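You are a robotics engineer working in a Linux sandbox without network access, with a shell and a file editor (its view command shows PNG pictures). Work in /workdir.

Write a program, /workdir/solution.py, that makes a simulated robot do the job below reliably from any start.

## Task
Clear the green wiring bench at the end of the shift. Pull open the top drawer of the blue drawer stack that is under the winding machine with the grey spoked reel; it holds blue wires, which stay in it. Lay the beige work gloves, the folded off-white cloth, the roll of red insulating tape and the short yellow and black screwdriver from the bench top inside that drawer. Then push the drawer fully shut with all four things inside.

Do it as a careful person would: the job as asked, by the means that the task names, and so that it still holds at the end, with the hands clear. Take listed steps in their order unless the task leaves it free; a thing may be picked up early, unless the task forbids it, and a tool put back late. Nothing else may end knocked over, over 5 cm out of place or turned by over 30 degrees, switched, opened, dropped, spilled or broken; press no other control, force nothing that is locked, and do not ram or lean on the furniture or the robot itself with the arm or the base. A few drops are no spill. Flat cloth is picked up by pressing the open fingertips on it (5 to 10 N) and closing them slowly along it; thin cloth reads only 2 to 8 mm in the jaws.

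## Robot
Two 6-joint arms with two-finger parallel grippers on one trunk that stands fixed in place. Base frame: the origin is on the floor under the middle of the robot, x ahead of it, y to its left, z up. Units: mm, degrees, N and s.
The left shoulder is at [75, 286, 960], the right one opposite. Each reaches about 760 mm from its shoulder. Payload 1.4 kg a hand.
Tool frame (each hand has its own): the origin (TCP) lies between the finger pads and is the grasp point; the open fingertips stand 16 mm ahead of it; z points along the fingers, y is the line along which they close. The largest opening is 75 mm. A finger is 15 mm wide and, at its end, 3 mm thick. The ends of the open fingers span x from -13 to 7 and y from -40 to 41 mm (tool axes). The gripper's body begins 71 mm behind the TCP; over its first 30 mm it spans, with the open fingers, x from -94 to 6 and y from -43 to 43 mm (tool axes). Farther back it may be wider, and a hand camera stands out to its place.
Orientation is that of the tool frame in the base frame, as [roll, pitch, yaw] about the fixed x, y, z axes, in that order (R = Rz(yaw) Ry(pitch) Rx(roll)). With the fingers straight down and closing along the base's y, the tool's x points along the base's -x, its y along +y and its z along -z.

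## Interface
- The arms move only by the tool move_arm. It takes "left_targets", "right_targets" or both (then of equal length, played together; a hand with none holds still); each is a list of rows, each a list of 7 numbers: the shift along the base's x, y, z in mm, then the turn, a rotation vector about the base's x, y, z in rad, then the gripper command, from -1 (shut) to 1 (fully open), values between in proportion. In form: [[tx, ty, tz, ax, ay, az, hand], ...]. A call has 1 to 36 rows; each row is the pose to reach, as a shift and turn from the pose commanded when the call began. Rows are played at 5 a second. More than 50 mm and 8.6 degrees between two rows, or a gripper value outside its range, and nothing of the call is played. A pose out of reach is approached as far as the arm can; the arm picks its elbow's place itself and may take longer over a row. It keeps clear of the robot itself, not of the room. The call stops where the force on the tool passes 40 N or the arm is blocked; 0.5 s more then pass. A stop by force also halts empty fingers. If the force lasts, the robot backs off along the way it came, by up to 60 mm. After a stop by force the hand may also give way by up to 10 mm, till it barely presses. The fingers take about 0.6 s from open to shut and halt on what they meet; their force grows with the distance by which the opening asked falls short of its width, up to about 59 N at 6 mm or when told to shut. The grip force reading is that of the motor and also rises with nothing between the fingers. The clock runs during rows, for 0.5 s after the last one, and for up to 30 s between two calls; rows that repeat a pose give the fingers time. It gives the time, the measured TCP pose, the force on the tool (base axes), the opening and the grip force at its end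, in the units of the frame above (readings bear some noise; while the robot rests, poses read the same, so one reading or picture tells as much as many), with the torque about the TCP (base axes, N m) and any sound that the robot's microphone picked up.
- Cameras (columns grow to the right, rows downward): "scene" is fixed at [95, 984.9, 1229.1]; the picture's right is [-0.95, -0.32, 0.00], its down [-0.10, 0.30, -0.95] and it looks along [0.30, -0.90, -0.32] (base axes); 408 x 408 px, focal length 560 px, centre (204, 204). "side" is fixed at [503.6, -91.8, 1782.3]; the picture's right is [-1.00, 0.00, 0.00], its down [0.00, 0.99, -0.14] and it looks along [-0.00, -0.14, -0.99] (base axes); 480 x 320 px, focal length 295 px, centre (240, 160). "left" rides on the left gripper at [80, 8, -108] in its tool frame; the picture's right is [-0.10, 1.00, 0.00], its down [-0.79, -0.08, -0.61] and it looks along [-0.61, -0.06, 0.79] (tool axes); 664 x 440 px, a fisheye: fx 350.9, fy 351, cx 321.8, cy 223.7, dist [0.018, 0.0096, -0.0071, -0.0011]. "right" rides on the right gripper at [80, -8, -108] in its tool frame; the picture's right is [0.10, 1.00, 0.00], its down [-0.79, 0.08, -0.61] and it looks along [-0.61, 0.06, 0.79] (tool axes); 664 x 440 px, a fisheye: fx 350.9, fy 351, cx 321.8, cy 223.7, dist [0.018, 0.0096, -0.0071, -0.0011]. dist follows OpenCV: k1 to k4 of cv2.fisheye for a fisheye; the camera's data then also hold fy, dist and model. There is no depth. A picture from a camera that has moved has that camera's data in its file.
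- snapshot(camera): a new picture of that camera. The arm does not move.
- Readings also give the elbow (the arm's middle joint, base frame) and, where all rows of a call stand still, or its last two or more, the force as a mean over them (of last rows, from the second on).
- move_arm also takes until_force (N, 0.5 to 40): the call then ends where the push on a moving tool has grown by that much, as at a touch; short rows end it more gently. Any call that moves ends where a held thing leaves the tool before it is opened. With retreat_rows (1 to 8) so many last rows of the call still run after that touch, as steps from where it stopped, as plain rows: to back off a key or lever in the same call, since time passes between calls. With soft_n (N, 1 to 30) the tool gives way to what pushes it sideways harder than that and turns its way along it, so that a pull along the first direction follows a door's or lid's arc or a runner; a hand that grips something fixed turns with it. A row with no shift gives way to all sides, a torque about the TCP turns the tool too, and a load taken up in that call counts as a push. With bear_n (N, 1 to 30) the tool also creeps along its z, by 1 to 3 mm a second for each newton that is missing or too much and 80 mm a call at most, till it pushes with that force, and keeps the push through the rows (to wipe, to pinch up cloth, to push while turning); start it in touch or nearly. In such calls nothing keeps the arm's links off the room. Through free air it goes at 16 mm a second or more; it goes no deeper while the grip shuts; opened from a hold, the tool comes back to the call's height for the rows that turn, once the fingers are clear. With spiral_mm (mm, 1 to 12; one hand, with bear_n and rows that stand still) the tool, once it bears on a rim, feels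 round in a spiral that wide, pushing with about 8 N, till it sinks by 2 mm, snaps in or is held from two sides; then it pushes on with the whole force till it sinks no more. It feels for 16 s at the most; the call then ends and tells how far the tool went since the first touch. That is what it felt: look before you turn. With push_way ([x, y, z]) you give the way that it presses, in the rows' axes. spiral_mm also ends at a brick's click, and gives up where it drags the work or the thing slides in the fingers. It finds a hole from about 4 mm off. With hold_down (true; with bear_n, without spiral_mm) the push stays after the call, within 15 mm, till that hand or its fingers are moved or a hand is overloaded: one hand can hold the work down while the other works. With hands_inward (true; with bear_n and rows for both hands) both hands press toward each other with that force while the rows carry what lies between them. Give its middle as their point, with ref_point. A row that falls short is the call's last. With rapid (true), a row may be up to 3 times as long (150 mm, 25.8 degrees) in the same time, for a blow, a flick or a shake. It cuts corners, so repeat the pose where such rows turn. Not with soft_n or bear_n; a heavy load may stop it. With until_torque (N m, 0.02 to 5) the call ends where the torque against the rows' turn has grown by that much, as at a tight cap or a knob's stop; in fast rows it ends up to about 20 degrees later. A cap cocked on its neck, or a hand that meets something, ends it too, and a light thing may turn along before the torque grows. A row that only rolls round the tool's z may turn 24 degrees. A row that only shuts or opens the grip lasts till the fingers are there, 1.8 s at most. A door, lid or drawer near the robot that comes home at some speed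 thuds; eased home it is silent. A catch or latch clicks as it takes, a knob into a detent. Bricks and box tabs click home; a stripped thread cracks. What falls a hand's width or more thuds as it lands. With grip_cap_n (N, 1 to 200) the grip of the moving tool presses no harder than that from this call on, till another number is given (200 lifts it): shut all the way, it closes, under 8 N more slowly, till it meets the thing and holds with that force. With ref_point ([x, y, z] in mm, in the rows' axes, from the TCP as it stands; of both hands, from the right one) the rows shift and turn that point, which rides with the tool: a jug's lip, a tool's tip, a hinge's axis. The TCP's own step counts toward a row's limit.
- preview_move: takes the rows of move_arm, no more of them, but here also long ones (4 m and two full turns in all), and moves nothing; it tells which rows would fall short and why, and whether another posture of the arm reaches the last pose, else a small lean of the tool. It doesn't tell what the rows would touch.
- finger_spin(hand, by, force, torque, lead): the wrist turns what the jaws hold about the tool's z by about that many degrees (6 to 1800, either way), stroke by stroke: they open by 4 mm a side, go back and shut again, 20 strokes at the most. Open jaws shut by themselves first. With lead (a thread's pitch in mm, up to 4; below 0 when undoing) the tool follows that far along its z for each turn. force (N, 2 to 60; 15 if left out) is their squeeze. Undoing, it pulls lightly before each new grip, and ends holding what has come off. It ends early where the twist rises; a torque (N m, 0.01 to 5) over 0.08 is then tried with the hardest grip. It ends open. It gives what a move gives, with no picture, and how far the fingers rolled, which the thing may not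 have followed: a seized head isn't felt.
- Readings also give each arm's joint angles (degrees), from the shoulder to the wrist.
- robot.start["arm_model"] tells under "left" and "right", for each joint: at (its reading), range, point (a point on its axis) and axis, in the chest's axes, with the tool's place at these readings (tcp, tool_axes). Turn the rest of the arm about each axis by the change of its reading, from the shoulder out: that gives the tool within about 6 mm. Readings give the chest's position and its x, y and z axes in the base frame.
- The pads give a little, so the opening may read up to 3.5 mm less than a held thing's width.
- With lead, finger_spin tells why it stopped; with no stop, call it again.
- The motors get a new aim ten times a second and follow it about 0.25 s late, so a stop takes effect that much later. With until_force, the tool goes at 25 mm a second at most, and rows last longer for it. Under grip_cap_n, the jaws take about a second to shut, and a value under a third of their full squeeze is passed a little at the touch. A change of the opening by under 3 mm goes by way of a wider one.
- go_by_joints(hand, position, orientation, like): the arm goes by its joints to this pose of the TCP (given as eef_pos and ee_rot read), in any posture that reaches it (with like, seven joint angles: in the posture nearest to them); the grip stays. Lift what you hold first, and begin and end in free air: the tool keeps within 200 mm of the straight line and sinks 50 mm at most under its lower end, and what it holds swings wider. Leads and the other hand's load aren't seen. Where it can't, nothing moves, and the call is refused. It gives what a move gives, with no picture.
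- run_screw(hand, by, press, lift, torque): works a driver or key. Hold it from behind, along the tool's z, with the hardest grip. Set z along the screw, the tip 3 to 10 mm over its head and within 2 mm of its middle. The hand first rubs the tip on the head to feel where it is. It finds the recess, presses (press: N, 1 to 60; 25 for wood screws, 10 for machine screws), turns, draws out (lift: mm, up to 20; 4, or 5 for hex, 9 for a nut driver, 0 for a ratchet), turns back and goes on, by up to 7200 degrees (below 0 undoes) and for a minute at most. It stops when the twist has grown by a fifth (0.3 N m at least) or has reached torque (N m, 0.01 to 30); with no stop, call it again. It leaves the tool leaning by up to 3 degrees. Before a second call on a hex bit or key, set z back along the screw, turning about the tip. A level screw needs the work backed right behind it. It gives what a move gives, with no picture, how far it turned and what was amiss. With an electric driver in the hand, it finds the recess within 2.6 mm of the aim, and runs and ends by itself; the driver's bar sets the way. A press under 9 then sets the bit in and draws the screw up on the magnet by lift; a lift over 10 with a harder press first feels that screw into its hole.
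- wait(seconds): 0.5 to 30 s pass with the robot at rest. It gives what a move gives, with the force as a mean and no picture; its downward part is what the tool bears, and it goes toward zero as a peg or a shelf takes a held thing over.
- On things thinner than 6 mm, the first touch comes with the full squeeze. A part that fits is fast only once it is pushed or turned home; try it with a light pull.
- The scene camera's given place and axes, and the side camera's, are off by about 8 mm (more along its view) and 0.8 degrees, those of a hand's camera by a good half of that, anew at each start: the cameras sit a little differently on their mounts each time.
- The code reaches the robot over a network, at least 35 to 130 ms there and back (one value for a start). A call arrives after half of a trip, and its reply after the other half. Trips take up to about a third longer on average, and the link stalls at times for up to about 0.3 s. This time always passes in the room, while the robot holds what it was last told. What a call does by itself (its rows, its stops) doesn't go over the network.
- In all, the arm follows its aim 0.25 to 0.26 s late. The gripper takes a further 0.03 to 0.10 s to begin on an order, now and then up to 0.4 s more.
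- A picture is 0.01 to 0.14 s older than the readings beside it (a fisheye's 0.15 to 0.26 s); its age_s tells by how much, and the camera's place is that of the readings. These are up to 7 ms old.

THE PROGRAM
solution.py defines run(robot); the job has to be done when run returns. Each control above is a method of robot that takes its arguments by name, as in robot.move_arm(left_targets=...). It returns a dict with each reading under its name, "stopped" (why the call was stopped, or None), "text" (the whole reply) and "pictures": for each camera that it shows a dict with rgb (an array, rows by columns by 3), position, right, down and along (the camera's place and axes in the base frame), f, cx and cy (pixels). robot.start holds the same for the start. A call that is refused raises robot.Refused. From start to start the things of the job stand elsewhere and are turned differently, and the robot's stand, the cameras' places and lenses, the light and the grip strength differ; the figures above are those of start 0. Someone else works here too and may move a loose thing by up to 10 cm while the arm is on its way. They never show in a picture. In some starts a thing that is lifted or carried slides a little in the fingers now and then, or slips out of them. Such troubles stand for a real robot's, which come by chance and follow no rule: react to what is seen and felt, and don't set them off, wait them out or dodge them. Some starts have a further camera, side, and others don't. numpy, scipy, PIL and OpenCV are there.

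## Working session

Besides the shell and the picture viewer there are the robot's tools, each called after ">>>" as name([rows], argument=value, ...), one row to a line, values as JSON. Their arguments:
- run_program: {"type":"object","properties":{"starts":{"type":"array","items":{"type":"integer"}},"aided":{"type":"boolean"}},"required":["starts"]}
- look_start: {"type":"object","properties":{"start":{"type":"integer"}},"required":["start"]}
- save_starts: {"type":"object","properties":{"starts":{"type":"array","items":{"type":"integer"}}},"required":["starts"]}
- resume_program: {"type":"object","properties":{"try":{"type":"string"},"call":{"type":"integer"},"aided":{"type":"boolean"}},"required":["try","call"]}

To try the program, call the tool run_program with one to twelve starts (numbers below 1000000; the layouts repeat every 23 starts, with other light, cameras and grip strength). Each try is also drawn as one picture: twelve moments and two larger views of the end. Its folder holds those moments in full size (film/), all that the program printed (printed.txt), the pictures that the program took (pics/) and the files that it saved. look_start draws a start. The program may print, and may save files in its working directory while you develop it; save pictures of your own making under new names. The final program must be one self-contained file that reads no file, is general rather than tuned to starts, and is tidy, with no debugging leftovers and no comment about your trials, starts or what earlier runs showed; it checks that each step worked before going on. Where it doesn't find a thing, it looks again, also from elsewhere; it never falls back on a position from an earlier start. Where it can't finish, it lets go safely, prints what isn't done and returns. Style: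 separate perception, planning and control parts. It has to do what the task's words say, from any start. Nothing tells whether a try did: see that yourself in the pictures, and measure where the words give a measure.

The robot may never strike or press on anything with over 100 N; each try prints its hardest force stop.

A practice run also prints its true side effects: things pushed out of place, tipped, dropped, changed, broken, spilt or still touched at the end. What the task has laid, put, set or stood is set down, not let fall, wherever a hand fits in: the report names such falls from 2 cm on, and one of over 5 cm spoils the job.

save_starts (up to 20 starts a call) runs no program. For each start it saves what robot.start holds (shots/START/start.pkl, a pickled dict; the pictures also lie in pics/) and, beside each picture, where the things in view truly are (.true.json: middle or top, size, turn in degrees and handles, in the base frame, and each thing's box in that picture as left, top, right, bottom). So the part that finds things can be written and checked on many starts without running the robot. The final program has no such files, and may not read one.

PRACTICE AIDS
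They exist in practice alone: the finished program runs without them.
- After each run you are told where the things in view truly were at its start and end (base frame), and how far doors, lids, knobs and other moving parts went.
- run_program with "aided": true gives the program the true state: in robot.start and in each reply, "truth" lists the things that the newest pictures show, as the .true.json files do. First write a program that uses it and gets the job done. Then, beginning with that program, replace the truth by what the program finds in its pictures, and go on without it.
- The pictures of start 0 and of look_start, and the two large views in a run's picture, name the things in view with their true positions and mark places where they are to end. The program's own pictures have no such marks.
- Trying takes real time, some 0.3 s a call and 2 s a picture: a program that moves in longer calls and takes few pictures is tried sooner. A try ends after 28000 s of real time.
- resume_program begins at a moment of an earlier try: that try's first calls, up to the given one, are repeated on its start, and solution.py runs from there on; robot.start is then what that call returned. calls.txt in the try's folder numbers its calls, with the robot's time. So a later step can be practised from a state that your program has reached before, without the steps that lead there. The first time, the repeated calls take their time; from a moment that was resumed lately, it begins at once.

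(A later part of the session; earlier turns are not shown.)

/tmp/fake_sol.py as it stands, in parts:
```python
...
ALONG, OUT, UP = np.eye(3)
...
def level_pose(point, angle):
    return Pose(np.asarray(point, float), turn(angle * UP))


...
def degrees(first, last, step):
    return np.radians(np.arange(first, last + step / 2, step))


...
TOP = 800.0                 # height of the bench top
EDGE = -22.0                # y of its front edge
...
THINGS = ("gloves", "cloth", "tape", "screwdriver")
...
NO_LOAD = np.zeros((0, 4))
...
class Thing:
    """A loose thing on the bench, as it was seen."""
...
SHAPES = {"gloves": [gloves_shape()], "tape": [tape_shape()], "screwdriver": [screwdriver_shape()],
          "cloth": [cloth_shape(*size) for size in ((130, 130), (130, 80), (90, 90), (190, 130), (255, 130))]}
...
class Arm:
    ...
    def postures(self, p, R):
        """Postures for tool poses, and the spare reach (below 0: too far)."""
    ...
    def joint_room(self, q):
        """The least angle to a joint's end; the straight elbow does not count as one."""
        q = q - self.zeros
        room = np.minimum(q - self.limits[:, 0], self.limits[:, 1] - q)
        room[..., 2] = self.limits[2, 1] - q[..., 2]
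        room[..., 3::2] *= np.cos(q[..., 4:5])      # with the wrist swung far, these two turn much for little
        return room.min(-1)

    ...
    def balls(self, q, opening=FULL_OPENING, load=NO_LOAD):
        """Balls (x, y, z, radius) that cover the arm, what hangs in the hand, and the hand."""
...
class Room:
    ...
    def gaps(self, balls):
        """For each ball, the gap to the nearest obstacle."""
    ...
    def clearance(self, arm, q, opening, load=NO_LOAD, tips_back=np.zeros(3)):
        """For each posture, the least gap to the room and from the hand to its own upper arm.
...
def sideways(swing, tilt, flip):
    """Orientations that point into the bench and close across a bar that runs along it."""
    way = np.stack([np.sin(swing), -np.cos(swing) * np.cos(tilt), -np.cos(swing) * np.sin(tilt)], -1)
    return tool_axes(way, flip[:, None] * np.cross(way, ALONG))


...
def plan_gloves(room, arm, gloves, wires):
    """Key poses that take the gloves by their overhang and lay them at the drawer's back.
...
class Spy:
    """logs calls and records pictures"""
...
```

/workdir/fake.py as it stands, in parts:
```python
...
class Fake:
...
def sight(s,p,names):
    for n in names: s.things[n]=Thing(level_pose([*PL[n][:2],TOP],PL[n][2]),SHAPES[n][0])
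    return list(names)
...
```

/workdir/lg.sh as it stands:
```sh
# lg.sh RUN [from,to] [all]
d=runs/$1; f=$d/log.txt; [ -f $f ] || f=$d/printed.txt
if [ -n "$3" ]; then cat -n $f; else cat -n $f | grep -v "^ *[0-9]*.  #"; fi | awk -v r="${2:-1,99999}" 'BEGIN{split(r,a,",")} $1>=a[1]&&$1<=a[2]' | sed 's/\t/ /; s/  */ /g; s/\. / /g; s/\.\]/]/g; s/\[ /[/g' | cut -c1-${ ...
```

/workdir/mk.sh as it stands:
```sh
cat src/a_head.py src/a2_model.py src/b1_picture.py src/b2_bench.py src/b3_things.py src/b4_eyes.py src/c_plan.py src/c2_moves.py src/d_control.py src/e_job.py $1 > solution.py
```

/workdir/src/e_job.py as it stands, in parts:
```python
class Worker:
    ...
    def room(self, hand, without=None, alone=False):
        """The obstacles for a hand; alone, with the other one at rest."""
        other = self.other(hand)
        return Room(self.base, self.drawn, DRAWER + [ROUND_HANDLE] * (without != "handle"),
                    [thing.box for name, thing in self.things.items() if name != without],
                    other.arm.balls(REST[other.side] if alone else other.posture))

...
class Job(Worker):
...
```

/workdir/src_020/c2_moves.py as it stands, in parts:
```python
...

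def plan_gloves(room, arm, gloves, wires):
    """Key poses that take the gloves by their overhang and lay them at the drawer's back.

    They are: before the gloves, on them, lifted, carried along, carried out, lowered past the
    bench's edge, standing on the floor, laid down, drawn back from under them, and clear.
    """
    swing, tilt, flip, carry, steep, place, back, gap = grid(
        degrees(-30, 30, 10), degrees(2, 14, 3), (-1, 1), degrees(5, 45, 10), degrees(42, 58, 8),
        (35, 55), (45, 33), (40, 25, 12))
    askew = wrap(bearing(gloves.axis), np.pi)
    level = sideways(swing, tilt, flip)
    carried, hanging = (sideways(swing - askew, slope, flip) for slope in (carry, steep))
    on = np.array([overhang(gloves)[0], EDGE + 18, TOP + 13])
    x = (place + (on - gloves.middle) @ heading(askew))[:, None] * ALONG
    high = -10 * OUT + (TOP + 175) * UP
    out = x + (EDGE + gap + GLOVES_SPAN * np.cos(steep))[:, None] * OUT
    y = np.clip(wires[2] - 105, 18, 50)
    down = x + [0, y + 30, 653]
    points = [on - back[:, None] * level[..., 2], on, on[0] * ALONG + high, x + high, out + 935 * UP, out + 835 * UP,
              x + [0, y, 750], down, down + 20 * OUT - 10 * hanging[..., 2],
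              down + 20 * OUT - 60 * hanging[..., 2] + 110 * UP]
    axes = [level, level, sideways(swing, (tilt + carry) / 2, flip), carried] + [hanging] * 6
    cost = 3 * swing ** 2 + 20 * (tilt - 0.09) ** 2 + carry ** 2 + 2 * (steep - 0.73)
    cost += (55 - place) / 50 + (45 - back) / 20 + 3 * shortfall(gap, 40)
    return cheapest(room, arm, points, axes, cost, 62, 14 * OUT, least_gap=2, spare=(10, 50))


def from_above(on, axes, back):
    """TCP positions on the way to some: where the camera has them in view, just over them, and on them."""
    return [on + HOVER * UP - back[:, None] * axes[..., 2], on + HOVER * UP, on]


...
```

>>> run_program(starts=[69,118,100,81,75,84], aided=true)

```text
start 69: the program ran to its end; ended at 358 s after 221 calls; force stops 0; side effects: none; picture: runs/020_start69/film.png
truly, at the start (base frame, mm): blue wire drawer middle [768.0, -145.0, 641.0], slid to 0.0 (shut 0.0, open 400.0); work gloves middle [486.0, -228.0, 813.0], turned 45.0 degrees; wiping cloth middle [530.0, -503.0, 803.0], its own corners [[530.0, -595.0, 801.0], [535.0, -592.0, 803.0], [531.0, -589.0, 804.0], [526.0, -590.0, 806.0]], 27% lying open; insulating tape middle [696.0, -55.0, 809.0], turned 153.0 degrees; stubby screwdriver middle [305.0, -414.0, 816.0], turned 176.0 degrees; terminal crimper power switch middle [316.0, -599.0, 1030.0], turned to 0.0 degrees (shut 0.0, open 90.0)
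truly, at the end (base frame, mm): blue wire drawer middle [767.0, -145.0, 641.0], slid to 0.2 (shut 0.0, open 400.0); work gloves middle [910.0, -189.0, 632.0], turned 52.0 degrees; wiping cloth middle [795.0, -196.0, 628.0], its own corners [[771.0, -152.0, 606.0], [776.0, -160.0, 606.0], [768.0, -162.0, 606.0], [768.0, -156.0, 609.0]], 18% lying open; insulating tape middle [732.0, -283.0, 614.0], turned 108.0 degrees; stubby screwdriver middle [786.0, -313.0, 630.0], turned -29.0 degrees; terminal crimper crimp button middle [270.0, -652.0, 1035.0], slid to -0.0 (shut 0.0, open 4.0); terminal crimper power switch middle [316.0, -599.0, 1030.0], turned to 0.0 degrees (shut 0.0, open 90.0); terminal crimper ram middle [345.0, -670.0, 925.0], slid to -0.0 (shut 0.0, open 22.0); motor wire middle [-24.0, -752.0, 807.0], turned -135.0 degrees; motor wire middle [-1.0, -773.0, 807.0], turned -132.0 degrees; motor wire middle [19.0, -793.0, 807.0], turned -137.0 degrees; wire tray middle [7.0, -785.0, 807.0], turned -135.0 degrees; motor wire middle [40.0, -817.0, 807.0], turned -138.0 degrees; fume extractor power switch middle [153.0, -946.0, 858.0], turned to 0.0 degrees (shut 0.0, open 90.0)
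truly, parts that move: blue wire drawer slides from 0 (shut) to 400 (open) mm: 0 at the start, 0 to 373.5 on the way, 0.2 at the end; terminal crimper power switch turns from 0 (shut) to 90 (open) degrees: 0 at the start, 0 to 0 on the way, 0 at the end; terminal crimper crimp button slides from 0 (shut) to 4 (open) mm: -0 at the start, -0 to -0 on the way, -0 at the end; terminal crimper ram slides from 0 (shut) to 22 (open) mm: -0 at the start, -0 to -0 on the way, -0 at the end; fume extractor power switch turns from 0 (shut) to 90 (open) degrees: 0 at the start, 0 to 0 on the way, 0 at the end; lead coiler zero button slides from 0 (shut) to 4 (open) mm: -0 at the start, -0 to -0 on the way, -0 at the end; gland drawer slides from 0 (shut) to 400 (open) mm: 0 at the start, 0 to 0 on the way, 0 at the end; bearing heater power switch turns from 0 (shut) to 90 (open) degrees: 0 at the start, 0 to 0 on the way, 0 at the end
! #213 345s l n2 d=[-0.  -2.9  0. ] p=[ -0.2  -7.  690.7] F=[-2.6 10.7  5.6] o=11.2 g=28  heard:thud
The bench is cleared and the drawer is shut.
clock 358.1 calls 221

start 118: the program ran to its end; ended at 338 s after 135 calls; force stops 0; side effects: none; picture: runs/020_start118/film.png
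truly, at the start (base frame, mm): blue wire drawer middle [661.0, -252.0, 641.0], slid to 0.0 (shut 0.0, open 400.0); work gloves middle [380.0, -334.0, 813.0], turned 45.0 degrees; wiping cloth middle [424.0, -609.0, 803.0], its own corners [[424.0, -702.0, 801.0], [429.0, -698.0, 803.0], [425.0, -695.0, 804.0], [420.0, -696.0, 806.0]], 27% lying open; insulating tape middle [624.0, -151.0, 809.0], turned 13.0 degrees; stubby screwdriver middle [284.0, -525.0, 816.0], turned 2.0 degrees; lead coiler zero button middle [652.0, -313.0, 870.0], slid to -0.0 (shut 0.0, open 4.0); terminal crimper power switch middle [210.0, -705.0, 1030.0], turned to 0.0 degrees (shut 0.0, open 90.0)
truly, at the end (base frame, mm): blue wire drawer middle [419.0, -9.0, 641.0], slid to 342.9 (shut 0.0, open 400.0); work gloves middle [380.0, -334.0, 813.0], turned 45.0 degrees; blue wire drawer top [450.0, -40.0, 605.0], turned -135.0 degrees; wiping cloth middle [481.0, -44.0, 613.0], its own corners [[419.0, -87.0, 606.0], [431.0, -70.0, 606.0], [421.0, -76.0, 609.0], [421.0, -84.0, 607.0]], 25% lying open; insulating tape middle [535.0, 15.0, 618.0], turned 15.0 degrees; stubby screwdriver middle [339.0, -147.0, 621.0], turned 71.0 degrees; terminal crimper power switch middle [210.0, -705.0, 1030.0], turned to 0.0 degrees (shut 0.0, open 90.0); terminal crimper crimp button middle [164.0, -758.0, 1035.0], slid to -0.0 (shut 0.0, open 4.0); terminal crimper ram middle [239.0, -776.0, 925.0], slid to -0.0 (shut 0.0, open 22.0)
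truly, parts that move: blue wire drawer slides from 0 (shut) to 400 (open) mm: 0 at the start, 0 to 346.3 on the way, 342.9 at the end; lead coiler zero button slides from 0 (shut) to 4 (open) mm: -0 at the start, -0 to -0 on the way, -0 at the end; terminal crimper power switch turns from 0 (shut) to 90 (open) degrees: 0 at the start, 0 to 0 on the way, 0 at the end; terminal crimper crimp button slides from 0 (shut) to 4 (open) mm: -0 at the start, -0 to -0 on the way, -0 at the end; terminal crimper ram slides from 0 (shut) to 22 (open) mm: -0 at the start, -0 to -0 on the way, -0 at the end; gland drawer slides from 0 (shut) to 400 (open) mm: 0 at the start, 0 to 0 on the way, 0 at the end; bearing heater power switch turns from 0 (shut) to 90 (open) degrees: 0 at the start, 0 to 0 on the way, 0 at the end; bearing heater start button slides from 0 (shut) to 4 (open) mm: -0 at the start, -0 to -0 on the way, -0 at the end
! #13 42s l n2 d=[ 0.  24.8 -0.4] p=[ 30.5 345.7 695.4] F=[-1.8 -6.1 -0.3] o=10.8 g=30  left hand out of reach, approached as far as the arm can:row 2 (row 2: the arm would meet the robot's body; short by 
! #15 44s l n3 d=[0. 0. 0.] p=[ 30.4 337.6 696.2] F=[0.4 0.1 1.1] o=34.6 g=0  left hand out of reach, approached as far as the arm can:row 1 (row 1: the arm can't take that pose from this posture
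the gloves are out of reach
the screwdriver has moved
the gloves are out of reach
Not done: not in the drawer: the gloves; the drawer is not shut
clock 337.7 calls 135

start 100: the program ran to its end; ended at 387 s after 202 calls; force stops 0; side effects: none; picture: runs/020_start100/film.png
truly, at the start (base frame, mm): blue wire drawer middle [662.0, -322.0, 641.0], slid to 0.0 (shut 0.0, open 400.0); work gloves middle [380.0, -404.0, 813.0], turned 45.0 degrees; wiping cloth middle [424.0, -679.0, 803.0], its own corners [[424.0, -772.0, 801.0], [429.0, -768.0, 803.0], [425.0, -766.0, 804.0], [420.0, -766.0, 806.0]], 27% lying open; insulating tape middle [616.0, -257.0, 809.0], turned -109.0 degrees; stubby screwdriver middle [198.0, -567.0, 816.0], turned 22.0 degrees; lead coiler zero button middle [652.0, -383.0, 870.0], slid to -0.0 (shut 0.0, open 4.0)
truly, at the end (base frame, mm): blue wire drawer middle [661.0, -322.0, 641.0], slid to 0.8 (shut 0.0, open 400.0); work gloves middle [813.0, -367.0, 632.0], turned 55.0 degrees; wiping cloth middle [765.0, -298.0, 626.0], its own corners [[672.0, -317.0, 606.0], [687.0, -327.0, 606.0], [698.0, -330.0, 606.0], [713.0, -337.0, 606.0]], 22% lying open; insulating tape middle [818.0, -217.0, 614.0], turned -27.0 degrees; stubby screwdriver middle [630.0, -455.0, 621.0], turned 105.0 degrees; terminal crimper power switch middle [210.0, -776.0, 1030.0], turned to 0.0 degrees (shut 0.0, open 90.0); terminal crimper crimp button middle [164.0, -829.0, 1035.0], slid to -0.0 (shut 0.0, open 4.0); terminal crimper ram middle [239.0, -847.0, 925.0], slid to -0.0 (shut 0.0, open 22.0)
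truly, parts that move: blue wire drawer slides from 0 (shut) to 400 (open) mm: 0 at the start, 0 to 348.1 on the way, 0.8 at the end; lead coiler zero button slides from 0 (shut) to 4 (open) mm: -0 at the start, -0 to -0 on the way, -0 at the end; terminal crimper power switch turns from 0 (shut) to 90 (open) degrees: 0 at the start, 0 to 0 on the way, 0 at the end; terminal crimper ram slides from 0 (shut) to 22 (open) mm: -0 at the start, -0 to -0 on the way, -0 at the end; gland drawer slides from 0 (shut) to 400 (open) mm: 0 at the start, 0 to 0 on the way, 0 at the end; bearing heater power switch turns from 0 (shut) to 90 (open) degrees: 0 at the start, 0 to 0 on the way, 0 at the end; bearing heater start button slides from 0 (shut) to 4 (open) mm: -0 at the start, -0 to -0 on the way, -0 at the end; solder drawer slides from 0 (shut) to 400 (open) mm: 0 at the start, 0 to 0 on the way, 0 at the end
the tape has moved
! #194 371s l n2 d=[-0.  -3.1  0. ] p=[ 22.3 -11.8 710.3] F=[ 0.4 13.7  8. ] o=11.5 g=29  heard:thud
The bench is cleared and the drawer is shut.
clock 387.3 calls 202

start 81: the program ran to its end; ended at 406 s after 247 calls; force stops 0; side effects: none; picture: runs/020_start81/film.png
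truly, at the start (base frame, mm): blue wire drawer middle [803.0, -110.0, 641.0], slid to 0.0 (shut 0.0, open 400.0); work gloves middle [521.0, -192.0, 813.0], turned 45.0 degrees; wiping cloth middle [566.0, -467.0, 803.0], its own corners [[565.0, -560.0, 801.0], [570.0, -556.0, 803.0], [567.0, -554.0, 804.0], [562.0, -554.0, 806.0]], 27% lying open; insulating tape middle [716.0, -43.0, 809.0], turned -60.0 degrees; stubby screwdriver middle [337.0, -386.0, 816.0], turned 168.0 degrees; terminal crimper power switch middle [351.0, -564.0, 1030.0], turned to 0.0 degrees (shut 0.0, open 90.0)
truly, at the end (base frame, mm): blue wire drawer middle [803.0, -110.0, 641.0], slid to 0.4 (shut 0.0, open 400.0); work gloves middle [936.0, -152.0, 632.0], turned 39.0 degrees; wiping cloth middle [819.0, -168.0, 634.0], its own corners [[796.0, -146.0, 606.0], [801.0, -153.0, 606.0], [810.0, -153.0, 607.0], [792.0, -150.0, 607.0]], 21% lying open; insulating tape middle [724.0, -249.0, 614.0], turned -28.0 degrees; stubby screwdriver middle [816.0, -281.0, 621.0], turned 165.0 degrees; terminal crimper power switch middle [351.0, -564.0, 1030.0], turned to 0.0 degrees (shut 0.0, open 90.0); motor wire middle [12.0, -717.0, 807.0], turned -135.0 degrees; motor wire middle [34.0, -738.0, 807.0], turned -132.0 degrees; terminal crimper ram middle [380.0, -635.0, 925.0], slid to -0.0 (shut 0.0, open 22.0); motor wire middle [54.0, -758.0, 807.0], turned -137.0 degrees; wire tray middle [42.0, -750.0, 807.0], turned -135.0 degrees; motor wire middle [75.0, -782.0, 807.0], turned -138.0 degrees; fume extractor power switch middle [189.0, -910.0, 858.0], turned to 0.0 degrees (shut 0.0, open 90.0)
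truly, parts that move: blue wire drawer slides from 0 (shut) to 400 (open) mm: 0 at the start, 0 to 377.6 on the way, 0.4 at the end; terminal crimper power switch turns from 0 (shut) to 90 (open) degrees: 0 at the start, 0 to 0 on the way, 0 at the end; terminal crimper crimp button slides from 0 (shut) to 4 (open) mm: -0 at the start, -0 to -0 on the way, -0 at the end; terminal crimper ram slides from 0 (shut) to 22 (open) mm: -0 at the start, -0 to -0 on the way, -0 at the end; lead coiler zero button slides from 0 (shut) to 4 (open) mm: -0 at the start, -0 to -0 on the way, -0 at the end; gland drawer slides from 0 (shut) to 400 (open) mm: 0 at the start, 0 to 0 on the way, 0 at the end; solder drawer slides from 0 (shut) to 400 (open) mm: 0 at the start, 0 to 0 on the way, 0 at the end; fume extractor power switch turns from 0 (shut) to 90 (open) degrees: 0 at the start, 0 to 0 on the way, 0 at the end
the gloves have moved
! #241 393s l n2 d=[ 0.  -2.9  0. ] p=[ 10.9  -2.5 691.3] F=[-6.8 18.6  9.3] o=11.5 g=26  heard:thud
The bench is cleared and the drawer is shut.
clock 405.6 calls 247

start 75: the program ran to its end; ended at 384 s after 223 calls; force stops 0; side effects: none; picture: runs/020_start75/film.png
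truly, at the start (base frame, mm): blue wire drawer middle [803.0, -181.0, 641.0], slid to 0.0 (shut 0.0, open 400.0); work gloves middle [521.0, -263.0, 813.0], turned 45.0 degrees; wiping cloth middle [566.0, -538.0, 803.0], its own corners [[565.0, -631.0, 801.0], [570.0, -627.0, 803.0], [567.0, -625.0, 804.0], [562.0, -625.0, 806.0]], 27% lying open; insulating tape middle [790.0, -52.0, 809.0], turned -33.0 degrees; stubby screwdriver middle [343.0, -442.0, 816.0], turned -135.0 degrees; terminal crimper power switch middle [351.0, -634.0, 1030.0], turned to 0.0 degrees (shut 0.0, open 90.0)
truly, at the end (base frame, mm): blue wire drawer middle [802.0, -180.0, 641.0], slid to 0.9 (shut 0.0, open 400.0); work gloves middle [927.0, -226.0, 632.0], turned 36.0 degrees; wiping cloth middle [852.0, -209.0, 639.0], its own corners [[893.0, -257.0, 662.0], [887.0, -270.0, 661.0], [882.0, -281.0, 658.0], [877.0, -282.0, 657.0]], 21% lying open; insulating tape middle [766.0, -311.0, 614.0], turned -90.0 degrees; stubby screwdriver middle [771.0, -383.0, 621.0], turned -51.0 degrees; terminal crimper crimp button middle [305.0, -687.0, 1035.0], slid to -0.0 (shut 0.0, open 4.0); terminal crimper power switch middle [351.0, -634.0, 1030.0], turned to 0.0 degrees (shut 0.0, open 90.0); terminal crimper ram middle [380.0, -706.0, 925.0], slid to -0.0 (shut 0.0, open 22.0); motor wire middle [12.0, -788.0, 807.0], turned -135.0 degrees; motor wire middle [34.0, -808.0, 807.0], turned -132.0 degrees; motor wire middle [54.0, -828.0, 807.0], turned -137.0 degrees; wire tray middle [42.0, -820.0, 807.0], turned -135.0 degrees; motor wire middle [75.0, -853.0, 807.0], turned -138.0 degrees
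truly, parts that move: blue wire drawer slides from 0 (shut) to 400 (open) mm: 0 at the start, 0 to 371.7 on the way, 0.9 at the end; terminal crimper power switch turns from 0 (shut) to 90 (open) degrees: 0 at the start, 0 to 0 on the way, 0 at the end; terminal crimper crimp button slides from 0 (shut) to 4 (open) mm: -0 at the start, -0 to -0 on the way, -0 at the end; terminal crimper ram slides from 0 (shut) to 22 (open) mm: -0 at the start, -0 to -0 on the way, -0 at the end; lead coiler zero button slides from 0 (shut) to 4 (open) mm: -0 at the start, -0 to -0 on the way, -0 at the end; gland drawer slides from 0 (shut) to 400 (open) mm: 0 at the start, 0 to 0 on the way, 0 at the end; solder drawer slides from 0 (shut) to 400 (open) mm: 0 at the start, 0 to 0 on the way, 0 at the end; lead coiler crank turns from 0 (shut) to 360 (open) degrees: 0 at the start, 0 to 0 on the way, 0 at the end
The bench is cleared and the drawer is shut.
clock 384.1 calls 223

start 84: the program ran to its end; ended at 503 s after 285 calls; force stops 0; side effects: none; picture: runs/020_start84/film.png
truly, at the start (base frame, mm): blue wire drawer middle [746.0, 190.0, 641.0], slid to 0.0 (shut 0.0, open 400.0); work gloves middle [604.0, -67.0, 813.0], turned 90.0 degrees; wiping cloth middle [830.0, -230.0, 803.0], its own corners [[896.0, -296.0, 801.0], [897.0, -290.0, 803.0], [893.0, -291.0, 804.0], [889.0, -295.0, 806.0]], 27% lying open; insulating tape middle [642.0, 267.0, 809.0], turned -34.0 degrees; stubby screwdriver middle [655.0, -292.0, 816.0], turned -128.0 degrees
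truly, at the end (base frame, mm): blue wire drawer middle [746.0, 190.0, 641.0], slid to 0.0 (shut 0.0, open 400.0); work gloves middle [877.0, 242.0, 632.0], turned 93.0 degrees; wiping cloth middle [812.0, 142.0, 637.0], its own corners [[783.0, 81.0, 606.0], [851.0, 120.0, 606.0], [877.0, 144.0, 640.0], [881.0, 151.0, 643.0]], 24% lying open; insulating tape middle [832.0, 188.0, 646.0], turned -54.0 degrees; stubby screwdriver middle [839.0, 54.0, 621.0], turned -166.0 degrees
truly, parts that move: blue wire drawer slides from 0 (shut) to 400 (open) mm: 0 at the start, 0 to 374.4 on the way, 0 at the end; lead coiler zero button slides from 0 (shut) to 4 (open) mm: -0 at the start, -0 to -0 on the way, -0 at the end; gland drawer slides from 0 (shut) to 400 (open) mm: 0 at the start, 0 to 0 on the way, 0 at the end; bearing heater power switch turns from 0 (shut) to 90 (open) degrees: 0 at the start, 0 to 0 on the way, 0 at the end; solder drawer slides from 0 (shut) to 400 (open) mm: 0 at the start, 0 to 0 on the way, 0 at the end; bearing heater start button slides from 0 (shut) to 4 (open) mm: -0 at the start, -0 to -0 on the way, -0 at the end; lead coiler crank turns from 0 (shut) to 360 (open) degrees: 0 at the start, 0 to 0 on the way, 0 at the end; terminal crimper power switch turns from 0 (shut) to 90 (open) degrees: 0 at the start, 0 to 0 on the way, 0 at the end
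the cloth is out of reach
! #131 234s r n6 d=[ 0.  -0.  59.7] p=[-473.4 -122.8  871.5] F=[ 1.5  9.  -1.1] o=5.1 g=0 stopped in row 6 (right hand): the held thing left the tool; the commanded pose is now the
the screwdriver slipped from the fingers
! #276 488s l n2 d=[-0. -3.  0.] p=[ -4.8  -3.1 698.8] F=[1.8 8.5 5.7] o=11.2 g=30  heard:thud
The bench is cleared and the drawer is shut.
clock 503.0 calls 285
```

```bash
cd /workdir && sh lg.sh 020_start118 1,70 all 200
```

```text
 1 base [-289.6 427.7 0 ] -44.6 [-289.9 431.3 0 ]
 2 -- open_drawer #0
 3 plan_pull 5.3 s68 [45 364 735 90] [-2 59 130 13 -26 -45]
 4 plan_pull 10.6 s31 [25 308 737 90] [64 24 44 59 -16 17]
 5 #1 20s r n14 d=[-290 -12.5 4.2] p=[-567.5 -22 992.4] F=[-0.7 -2 1.3] o=75.1 g=0 
 6 #2 23s l n13 d=[164.2 -174.7 -260.2] p=[51.2 37.7 738.1] F=[1.8 -2 -1.2] o=75.1 g=0 
 7 #3 24s l n2 d=[0 0 0] p=[50.8 38.9 736.7] F=[-0.1 -1.2 1.9] o=55.9 g=0 
 8 look 0 #4 l at [51 35 724] fits [394 113] d [4.2 -1.3 0.6] [0.3 -4.3 -12.9] sum [4.2 -1.3 0.6] [0.3 -4.3 -12.9] drawn 0.0 0.0
 9 #5 26s l n1 d=[-2.2 8.6 8.3] p=[46.7 51.4 736 ] F=[0.2 -3 0.1] o=55.9 g=0 
 10 #6 27s l n1 d=[1.9 -3.9 8.9] p=[45.8 49.3 739.7] F=[2.6 -6.5 -5.5] o=55.9 g=0 
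 11 look 1 #7 l at [46 46 725] fits [426 155] d [-0.5 -0.2 0.4] [-0.2 2 -1.4] sum [3.7 -1.4 1.1] [0.4 -3.5 -14.7] drawn 0.0 0.0
 12 #8 30s l n7 d=[-10.4 -47.7 -25.6] p=[40.5 0.7 731.2] F=[-1.1 10.4 6.1] o=55.9 g=0 
 13 #9 31s l n1 d=[-5 1.1 -17.1] p=[41.3 0.4 724.6] F=[0.7 12.7 8.3] o=55.9 g=0 
 14 #10 31s l n1 d=[-5.8 1.3 -10.5] p=[41.3 -0.1 715.2] F=[4.3 6.8 5.1] o=55.9 g=0 
 15 #11 35s l n5 d=[0 0 0] p=[29.3 -4.7 706.2] F=[-0.1 2.3 2.6] o=10.5 g=29 
 16 grip handle 10.5
 17 #12 41s l n26 d=[-1.7 347.9 -8.3] p=[31 324.2 696.1] F=[-2.6 -5.4 1 ] o=10.8 g=30 
 18 ! #13 42s l n2 d=[0 24.8 -0.4] p=[30.5 345.7 695.4] F=[-1.8 -6.1 -0.3] o=10.8 g=30 left hand out of reach, approached as far as the arm can:row 2 (row 2: the arm would meet the robot's body; short
 19 #14 43s l n2 d=[-0 -24.9 0.3] p=[29.3 338 695.2] F=[5.8 5.5 6.8] o=10.5 g=30 
 20 ! #15 44s l n3 d=[0 0 0] p=[30.4 337.6 696.2] F=[0.4 0.1 1.1] o=34.6 g=0 left hand out of reach, approached as far as the arm can:row 1 (row 1: the arm can't take that pose from this posture
 21 #16 46s l n4 d=[14 23 47.9] p=[39.8 368.3 733.8] F=[1.6 -2.4 -3.5] o=34.6 g=0 
 22 look 2 #17 l at [36 363 731] fits [54 241] d [0.3 -0.7 -0.3] [-5.2 -6.5 2.6] sum [4.2 -1 -0.7] [-3.6 -5.6 -2.9] drawn 336.2 343.6
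 23 -- search_drawer wires #17
 24 #18 49s l n9 d=[50.9 -102.3 197.2] p=[89.4 267.4 926 ] F=[0.6 1.4 -3.3] o=34.6 g=0 
 25 #19 51s l n2 d=[0 0 0] p=[89.6 267.2 926.2] F=[1.3 -0.6 -1.8] o=74.5 g=0 
 26 look 3 #20 l at [88 268 918] fits [156 78] d [-0 0 -0.2] [-2.7 1.8 -2.1] sum [3.6 -0.2 -0.8] [-1.7 1 -8.5] drawn 343.6 343.6
 27 in drawer wires 9056 [-136 148 132 244] (80 -112 t0) (83 -145 t0) (83 -173 t0) (80 -204 t0) (-78 -114 t0) (-79 -143 t0) (-79 -174 t0)
 28 -- search_bench gloves #20
 29 #21 56s l n22 d=[-59.7 -122.9 129.4] p=[31.3 143.7 1063.7] F=[-3.5 9.2 -6.4] o=74.5 g=0 
 30 look 4 #22 l at [36 145 1052] fits [466 0] d [-0.3 -0.5 -0.1] [3.8 -1.2 -5 ] sum [2.8 -2.2 0.3] [4.3 1.7 -11.6] drawn 343.6 343.6
 31 sight gloves (-261 -80 -1) e(-4 -7 -1) cloth (-419 -299 88) e(1 0 -2) tape (45 -117 0) e(1 -0 0) screwdriver (-475 -129 -25) e(1 -3 17) 
 32 == gloves #22 56.5
 33 plan_gloves 8.0 s36 [79 111 803 90] [-16 34 68 36 -45 -57]
 34 #23 76s l n15 d=[-152.6 -40.7 22 ] p=[-119.1 102.5 1087.4] F=[1.4 -0.8 1.6] o=74.5 g=0 
 35 look 5 #24 l at [-117 101 1074] fits [272 46] d [0.5 -1.1 -0.1] [3.8 0.6 -1.7] sum [3.1 -3.4 0.4] [2.5 -1.6 -13.2] drawn 342.9 343.6
 36 sight gloves (-264 -71 2) e(-6 3 2) 
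 37 the gloves are out of reach
 38 == cloth #24 76.1
 39 plan_pinch 1.8 s96 [-437 -243 820 87] [-42 56 83 57 14 -84]
 40 #25 99s l n26 d=[281.7 607.1 -98 ] p=[164.3 708 986.2] F=[2 0.9 1.4] o=74.5 g=0 
 41 #26 104s r n20 d=[113 -214 -69.9] p=[-454.2 -232 925 ] F=[1.2 5.5 -3.2] o=75.1 g=0 
 42 look 6 #27 r at [-465 -230 925] fits [132 44] d [-0.9 0.3 0.2] [-11.3 1.9 0.2] sum [-0.9 0.3 0.2] [-11.3 1.9 0.2] drawn 338.5 343.6
 43 sight cloth (-419 -302 91) e(2 -3 1) 
 44 #28 106s r n4 d=[26.6 -16.2 -70.3] p=[-428.5 -253.5 858.3] F=[-1.6 -0.2 2.6] o=75.1 g=0 
 45 #29 107s r n1 d=[1 5.4 -3.6] p=[-428.1 -247.7 852 ] F=[-0.2 5.8 0.8] o=75.1 g=0 
 46 #30 108s r n1 d=[0.5 -0.5 2.7] p=[-427.1 -245.5 852 ] F=[0 4.9 0 ] o=75.1 g=0 
 47 look 7 #31 r at [-438 -243 852] fits [107 43] d [-0.2 -0.2 -0 ] [0.2 0.6 -0.9] sum [-1.2 0.1 0.1] [-11.2 2.1 -0.4] drawn 336.6 343.6
 48 sight cloth (-420 -300 1) e(1 -1 1) 
 49 #32 108s r n1 d=[-2 -1.5 3.6] p=[-428.7 -245.7 852.6] F=[-0.4 2.4 -2.5] o=75.1 g=0 
 50 #33 109s r n1 d=[-0.5 -1.4 3 ] p=[-428.3 -246.5 854.2] F=[0.2 -3.1 -1.1] o=75.1 g=0 
 51 #34 110s r n1 d=[-0.8 -0.6 1.4] p=[-429.5 -246.6 854.1] F=[0.6 -1.8 -0.8] o=75.1 g=0 
 52 #35 111s r n3 d=[0 -0 -21.1] p=[-429 -251.9 846 ] F=[0.3 0.8 2.3] o=75.1 g=0 
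 53 #36 112s r n1 d=[-0.1 2.4 -7 ] p=[-429.5 -249.1 838 ] F=[-0.2 -0.4 1.7] o=75.1 g=0 
 54 #37 113s r n1 d=[0.2 1 -7 ] p=[-429.6 -248.7 831.5] F=[0.4 0.9 1.7] o=75.1 g=0 
 55 #38 114s r n1 d=[0.2 0.8 -7 ] p=[-429.5 -248.5 824.5] F=[0.5 -4.2 0.6] o=75.1 g=0 
 56 #39 114s r n1 d=[0.2 0.7 -7 ] p=[-429.3 -248.1 822.6] F=[0.5 -2.8 6.4] o=75.1 g=0 
 57 press 5.7 [-440.6 -245.9 822.3] aim [-440.4 -244.9 806.2]
 58 #40 116s r n2 d=[0 -0 -6] p=[-429.4 -248 822.3] F=[-0.2 -3.7 9.3] o=75.1 g=0 
 59 #41 130s r n12 d=[0 0 0] p=[-428.5 -253.5 819.9] F=[-0 2.2 6.1] o=7.0 g=6 
 60 grip cloth 7.0
 61 #42 134s r n16 d=[-0.6 50.1 160.8] p=[-428.4 -196.9 962.2] F=[0.3 -7.3 2.1] o=2.7 g=49 
 62 plan_spread 4.0 s172 [-2 35 656 74] [31 31 97 -17 1 -36]
 63 #43 168s r n20 d=[405.1 278.7 -78.6] p=[-25.6 84 892.9] F=[-3 -1.5 0.5] o=2.7 g=49 
 64 look 8 #44 r at [-27 85 899] fits [132 51] d [-0.5 -0.9 -0.6] [0.2 7.7 4.7] sum [-1.4 -1.4 -0.9] [-1.3 1 6.1] drawn 342.3 343.6
 65 #45 169s r n1 d=[2 -10 -14] p=[-28.3 75.6 872.5] F=[-3.7 0.8 -0.2] o=2.7 g=49 
 66 #46 172s r n11 d=[-29.3 49.5 -140 ] p=[-51 123.4 737.4] F=[-0.6 -0.9 3.9] o=2.7 g=49 
 67 #47 176s r n15 d=[52.4 -89 -90.6] p=[-1 35.4 645.8] F=[-2.3 1.4 3.1] o=2.7 g=49 
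 68 #48 177s r n3 d=[0 0 0] p=[0.7 34.9 646.5] F=[-1.2 0.6 2 ] o=39.7 g=0 
 69 #49 180s r n13 d=[-17.1 29.6 175.2] p=[-15.6 62.5 814 ] F=[2.7 -0.1 -1.8] o=39.7 g=0 
 70 -- search_drawer cloth #49
```

```bash
cd /workdir && grep -n "gloves" runs/020_start81/log.txt | cut -c1-170 | head -20; cat > t45.py <<'E'
import sys; sys.argv=['x','[]','{}','x']
exec(open('fake.py').read().split("if __name__")[0])
import io
def job(n):
    with contextlib.redirect_stdout(io.StringIO()):
        return Job(Spy(Fake(n)))
def why(room,arm,points,axes,cost,opening,tips_back,load=NO_LOAD,least_gap=8.0,spare=(20,50)):
    p = np.stack([np.broadcast_to(point, (len(cost), 3)) for point in points], 1)
    R = np.stack([np.broadcast_to(one, (len(cost), 3, 3)) for one in axes], 1)
    q,left=arm.postures(p,R); jr=arm.joint_room(q)
    print('n',len(cost),'reach ok',(left>spare[0]).mean(0).round(2),'joints ok',(jr>0.05).mean(0).round(2))
    ok=(left.min(1)>spare[0])&(jr.min(1)>0.05); print('ok',ok.sum())
    idx=np.where(ok)[0][::max(1,ok.sum()//600)]
    if len(idx):
        g=room.clearance(arm,q[idx],opening,load,tips_back); print('gap ok',(g>least_gap).mean(0).round(2),'all',(g.min(1)>least_gap).sum(),'best',g[np.argmax(g.min(1))].round(0))
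        i=idx[np.argmax(g.min(1))]; print(np.degrees(q[i]).round(0),p[i].round(0))
    return q,left,jr,ok,p,R
if __name__=='__main__':
    np.set_printoptions(precision=2)
    J=job(3); J.drawn=343
    for nme in THINGS: J.sight(None,[nme])
    J.things['gloves']=Thing(level_pose([-264,-71,TOP],np.radians(2)),SHAPES['gloves'][0])
    ch=cheapest
    for h in J.hands:
        print(h.side,np.degrees(h.arm.limits).round(0).tolist())
        cheapest=lambda *a,**k:(why(*a,**k),ch(*a,**k))[1]
        print(plan_gloves(J.room(h,'gloves',True),h.arm,J.things['gloves'],(-136,148,132,244)) is not None)
E
python t45.py
```

```text
29:-- search_bench gloves #21
36:    sight  gloves (-251 -77 -2) e(6 -3 -2) cloth (-421 -297 -1) e(-1 3 -1) screwdriver (-513 -100 119) e(0 -0 -2) 
37:== gloves #26 54.9
38:    plan_gloves 1.1 s54 [ 47. 136. 806.  90.] [ -9.  47.  87.   5.  -3. -63.]
42:    sight  gloves (-260 -79 -1) e(-3 -6 -1) 
43:    plan_gloves 1.1 s53 [ 48. 136. 806.  90.] [ -9.  47.  86.   6.  -4. -63.]
48:the gloves have moved
51:== gloves #34 73.7
52:    plan_gloves 1.2 s53 [ 48. 136. 806.  90.] [ -9.  47.  86.   6.  -4. -63.]
55:    sight  gloves (-259 -79 -1) e(-2 -5 -1) 
56:    plan_gloves 1.2 s53 [ 48. 136. 806.  90.] [ -9.  46.  86.   6.  -4. -62.]
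77:    grip gloves 26.1
89:-- search_drawer gloves #65
93:    in drawer gloves 16960 [  4. 176. -36.  84.] (-79 -174 t0) (-78 -204 t0) (80 -206 t0) (83 -174 t0) (-79 -143 t0) (82 -146 t0) (-79 -115 t0) (80 -114 t0)
94:   laid gloves [-81. 184. -30. 120.] true [ 61.5  38.9 632. ] tilt 13 [596.0, 669.0]
left [[-173.0, 148.0], [-28.0, 178.0], [-12.0, 161.0], [-74.0, 102.0], [-88.0, 88.0], [-118.0, 118.0]]
n 12600 reach ok [1.   0.93 0.93 0.96 1.   1.   0.98 0.99 1.   1.  ] joints ok [1.   1.   1.   1.   0.99 0.99 1.   1.   1.   0.93]
ok 9864
gap ok [0.06 0.22 1.   1.   1.   1.   1.   0.92 0.92 1.  ] all 12 best [  5.  19. 121. 138. 161. 119.  30.  17.  16.  78.]
[[-58.  29.  89. -46.  -7. -93.]
 [-59.  24.  78. -41.  -7. -93.]
 [-59.  48.  78. -17.  -7. -93.]
 [-23.  42.  67.  -5. -43. -82.]
 [-19.  58.  81.  31. -40. -67.]
 [-19.  47.  87.  13. -40. -67.]
 [-23.  22.  60.  13. -37. -72.]
 [-22.   9.  61.   0. -38. -70.]
 [-20.  14.  71.  -4. -39. -68.]
 [-16.  41.  87.  11. -42. -64.]] [[-237.   26.  821.]
 [-248.   -4.  813.]
 [-248.  -10.  975.]
 [  53.  -10.  975.]
 [  53.  107.  935.]
 [  53.  107.  835.]
 [  53.   27.  750.]
 [  53.   57.  653.]
 [  57.   84.  659.]
 [  76.  118.  800.]]
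    plan_gloves 7.6 s69 [ 76. 118. 800.  90.] [-16.  41.  87.  11. -42. -64.]
True
right [[-148.0, 173.0], [-28.0, 178.0], [-12.0, 161.0], [-74.0, 102.0], [-88.0, 88.0], [-118.0, 118.0]]
n 12600 reach ok [1.   1.   1.   0.43 0.36 0.43 0.5  0.43 0.44 0.45] joints ok [0.26 0.23 0.38 0.25 0.14 0.21 0.29 0.36 0.35 0.21]
ok 0
False
```

```bash
cd /workdir && cat > t46.py <<'E'
exec(open('t45.py').read().split("if __name__=='__main__':\n    np")[0])
J=job(3); J.drawn=343
for nme in THINGS: J.sight(None,[nme])
h=J.hands[0]; room=J.room(h,'gloves',True); arm=h.arm
on=np.array([-255,EDGE+18,TOP+13])
for flip in (-1,1):
  for tilt in (2,8,14,20):
    out=[]
    for sw in (-50,-40,-30,-20,-10,0):
        R=sideways(np.radians([sw]),np.radians([tilt]),np.array([flip]))[0]
        s=''
        for back in (33,0):
            q,left=arm.postures(on-back*R[:,2],R); b=arm.balls(q,62); b[-6:,:3]+=14*OUT
            g=room.gaps(b); g[-6:]*=2; g[:10]-=5
            s+=' %3.0f(%2d)'%(g.min(),g.argmin())
        out.append(s+' j%3.0f'%np.degrees(arm.joint_room(q)))
    print(flip,tilt,' |'.join(out))
E
python t46.py; grep -n "def still_there" -A22 src/b3_things.py; sed -n 43,58p runs/020_start81/log.txt | cut -c1-170
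```

```text
-1 2   17(12)  -4(12) j 20 |  39(20)  16(24) j 22 |  16(20)  25(20) j 20 |  -3(20)  11(20) j 18 | -18(20)   1(20) j 16 | -28(20)  -5(20) j 15
-1 8   20(11)  -0(12) j 19 |  40(20)  19(11) j 23 |  17(20)  25(20) j 25 |  -2(20)  12(20) j 25 | -17(20)   2(20) j 24 | -27(20)  -4(20) j 23
-1 14   20(11)   0(11) j 19 |  42(20)  19(11) j 22 |  20(20)  28(20) j 24 |   0(20)  14(20) j 24 | -15(20)   4(20) j 23 | -25(20)  -2(20) j 21
-1 20   20(11)  -0(11) j 18 |  45(11)  20(11) j 21 |  25(20)  31(20) j 23 |   7(20)  17(20) j 23 |  -7(20)   6(20) j 22 | -16(20)   0(20) j 19
1 2   26(20)   6(20) j 14 |  18( 7)  21( 6) j 15 |  -9( 7)  -0( 6) j 16 | -34( 7) -21( 7) j 18 | -55( 7) -38( 7) j 20 | -73( 7) -52( 7) j 22
1 8   27(20)   7(20) j 20 |  19( 7)  24( 7) j 21 |  -8( 7)   1( 7) j 23 | -33( 7) -19( 7) j 26 | -53( 7) -37( 7) j 28 | -56( 8) -51( 7) j 28
1 14   28(20)   7(20) j 25 |  24( 7)  27( 7) j 29 |  -1( 7)   5( 7) j 32 | -20( 7) -14( 7) j 34 | -31( 8) -27( 7) j 33 | -44( 8) -31( 7) j 31
1 20   28(20)   7(20) j 27 |  36( 7)  32(20) j 32 |  17( 7)  17( 7) j 35 |   5( 8)   4( 7) j 36 | -15( 8)  -7( 8) j 36 | -24( 8) -24( 8) j 35
203:def still_there(picture, gloves):
204-    """Whether a picture from the side agrees that the gloves have not been moved along the bench."""
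205-    eye, (material, _, points, _) = picture.pose.p, gloves.shape.parts[0]
206-    angles, offsets = degrees(-165, -15, 1), np.arange(-110, 111, 10)
207-    line = eye * [1, 1, 0] + heading(angles) * ((gloves.middle[1] + 30 - eye[1]) / np.sin(angles))[:, None]
208-    shown = picture.look_up(material, line + (TOP + np.arange(8, 35, 3))[:, None, None] * UP).max(0)
209-    spans = bearing(gloves.pose.out(points) + offsets[:, None, None] * ALONG - eye)
210-    covered = (angles > spans.min(1, keepdims=True)) & (angles < spans.max(1, keepdims=True))
211-    scores = covered @ np.nan_to_num(2 * shown - 1)
212-    return scores[np.abs(offsets) <= 20].max() > scores.max() - 5
213-
214-
215-def open_floor(drawn, margin=0.0):
216-    """The part of the drawer's floor that is not under the bench, as a tall box."""
217-    return INSIDE[0] + margin, INSIDE[1] - margin, EDGE + margin, INSIDE[3] + drawn - margin, 0, 2 * TOP
218-
219-
220-def find_in_drawer(picture, name, drawn):
221-    """A box round what has the colour of a thing in the drawer, or None if there is too little of it."""
222-    material, least_area = TELLTALES[name]
223-    area = np.add(open_floor(drawn, 12)[:4], (0, 0, -50, 0))
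224-    points, mask = top_view(picture, material, area, FLOOR + 12, bench_solids(drawn))
225-    if mask.sum() * GRID ** 2 < least_area:
    plan_gloves 1.1 s53 [ 48. 136. 806.  90.] [ -9.  47.  86.   6.  -4. -63.]
  #30 70s l n17 d=[  -5.1  -89.4 -192.2] p=[-258.8   25.9  811.9] F=[0.1 0.4 2.5] o=74.9 g=0 
  #31 71s l n2 d=[0. 0. 0.] p=[-258.5   26.7  811.4] F=[-0.6 -0.5  2.1] o=61.7 g=0 
  look 7 #32 l at [-273.   31.  818.] fits [253   0] d [ 0.5 -0.3 -0.3] [-9.5 -1.  -6.6] sum [-1.1 -2.7 -0.4] [-14.7   4.5   6.5] drawn 376.5 377.6
    still False
the gloves have moved
  #33 73s l n3 d=[0. 0. 0.] p=[-258.5   26.7  811.4] F=[-0.4 -0.   1.4] o=74.9 g=0 
  #34 74s l n2 d=[-0.7 31.  32.4] p=[-256.1   59.1  833.1] F=[ 0.2 -3.4 -4.3] o=74.9 g=0 
== gloves #34 73.7
    plan_gloves 1.2 s53 [ 48. 136. 806.  90.] [ -9.  47.  86.   6.  -4. -63.]
  #35 78s l n17 d=[  2.9  59.4 165. ] p=[-258.1  121.4  993.6] F=[ 0.2  4.6 -4.1] o=74.9 g=0 
  look 8 #36 l at [-267.  116.  996.] fits [593   0] d [-0.2 -0.5  0.1] [-6.2 -3.1 -0.3] sum [-2.6 -3.1 -2.4] [-9.2 -5.8  2.4] drawn 376.5 377.6
    sight  gloves (-259 -79 -1) e(-2 -5 -1) 
    plan_gloves 1.2 s53 [ 48. 136. 806.  90.] [ -9.  46.  86.   6.  -4. -62.]
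  #37 84s l n17 d=[   6.2  -88.9 -184. ] p=[-250.6   27.9  824.1] F=[-0.4  0.9  4.4] o=74.9 g=0 
  #38 85s l n2 d=[0. 0. 0.] p=[-250.7   28.1  823.8] F=[ 0.2 -0.3  1.9] o=61.7 g=0 
```

```bash
cd /workdir && cat > t46.py <<'E'
exec(open('t45.py').read().split("if __name__=='__main__':\n    np")[0])
J=job(3); J.drawn=343
for nme in THINGS: J.sight(None,[nme])
J.things['gloves']=Thing(level_pose([-264,-71,TOP],np.radians(2)),SHAPES['gloves'][0])
h=J.hands[0]; room=J.room(h,'gloves',True); arm=h.arm
import inspect
src=open('src/c2_moves.py').read(); f=src[src.index('def plan_gloves'):src.index('def from_above')]
cheapest=lambda *a,**k:why(*a,**k)
np.set_printoptions(precision=2)
for sw in (-40,-30):
  for fl in (-1,1):
    print('---',sw,fl)
    exec(f.replace('degrees(-30, 30, 10), degrees(2, 14, 3), (-1, 1)',f'np.radians([{sw}]), degrees(2, 20, 3), ({fl},)').replace('(35, 55)','(-5,15,35,55)'))
    plan_gloves(room,arm,J.things['gloves'],(-136,148,132,244))
E
python t46.py | cut -c1-200 | grep -v "^ \[" 
```

```text
--- -40 -1
n 2520 reach ok [1.   1.   1.   0.5  0.81 0.92 0.17 0.25 0.5  0.83] joints ok [1.   1.   1.   1.   0.86 1.   1.   1.   1.   1.  ]
ok 252
gap ok [1.  1.  1.  1.  1.  1.  1.  0.5 0.  1. ] all 0 best [ 43.  16. 122. 116. 150. 116.  12.   3.  -2.  57.]
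[[-50.  17.  77. -58. -35. -90.]
--- -40 1
n 2520 reach ok [1.  1.  1.  0.9 1.  1.  1.  1.  1.  1. ] joints ok [1.   1.   1.   0.95 0.28 0.28 0.5  0.5  0.25 0.  ]
ok 0
--- -30 -1
n 2520 reach ok [1.   1.   1.   0.7  0.97 1.   0.83 0.92 1.   1.  ] joints ok [1. 1. 1. 1. 1. 1. 1. 1. 1. 1.]
ok 1512
gap ok [1.   1.   1.   1.   1.   1.   1.   0.67 0.67 1.  ] all 504 best [ 21.  29. 116. 126. 157. 128.  25.  19.  24.  79.]
[[-54.  19.  81. -61. -21. -90.]
--- -30 1
n 2520 reach ok [1. 1. 1. 1. 1. 1. 1. 1. 1. 1.] joints ok [1.   1.   1.   1.   0.94 0.94 1.   1.   1.   0.5 ]
ok 1260
gap ok [0.33 1.   1.   1.   1.   1.   1.   1.   1.   1.  ] all 210 best [ 20.  21. 114. 138. 175. 120.  44.  27.  37.  96.]
[[-64.  37.  94. -40. -12.  83.]
```

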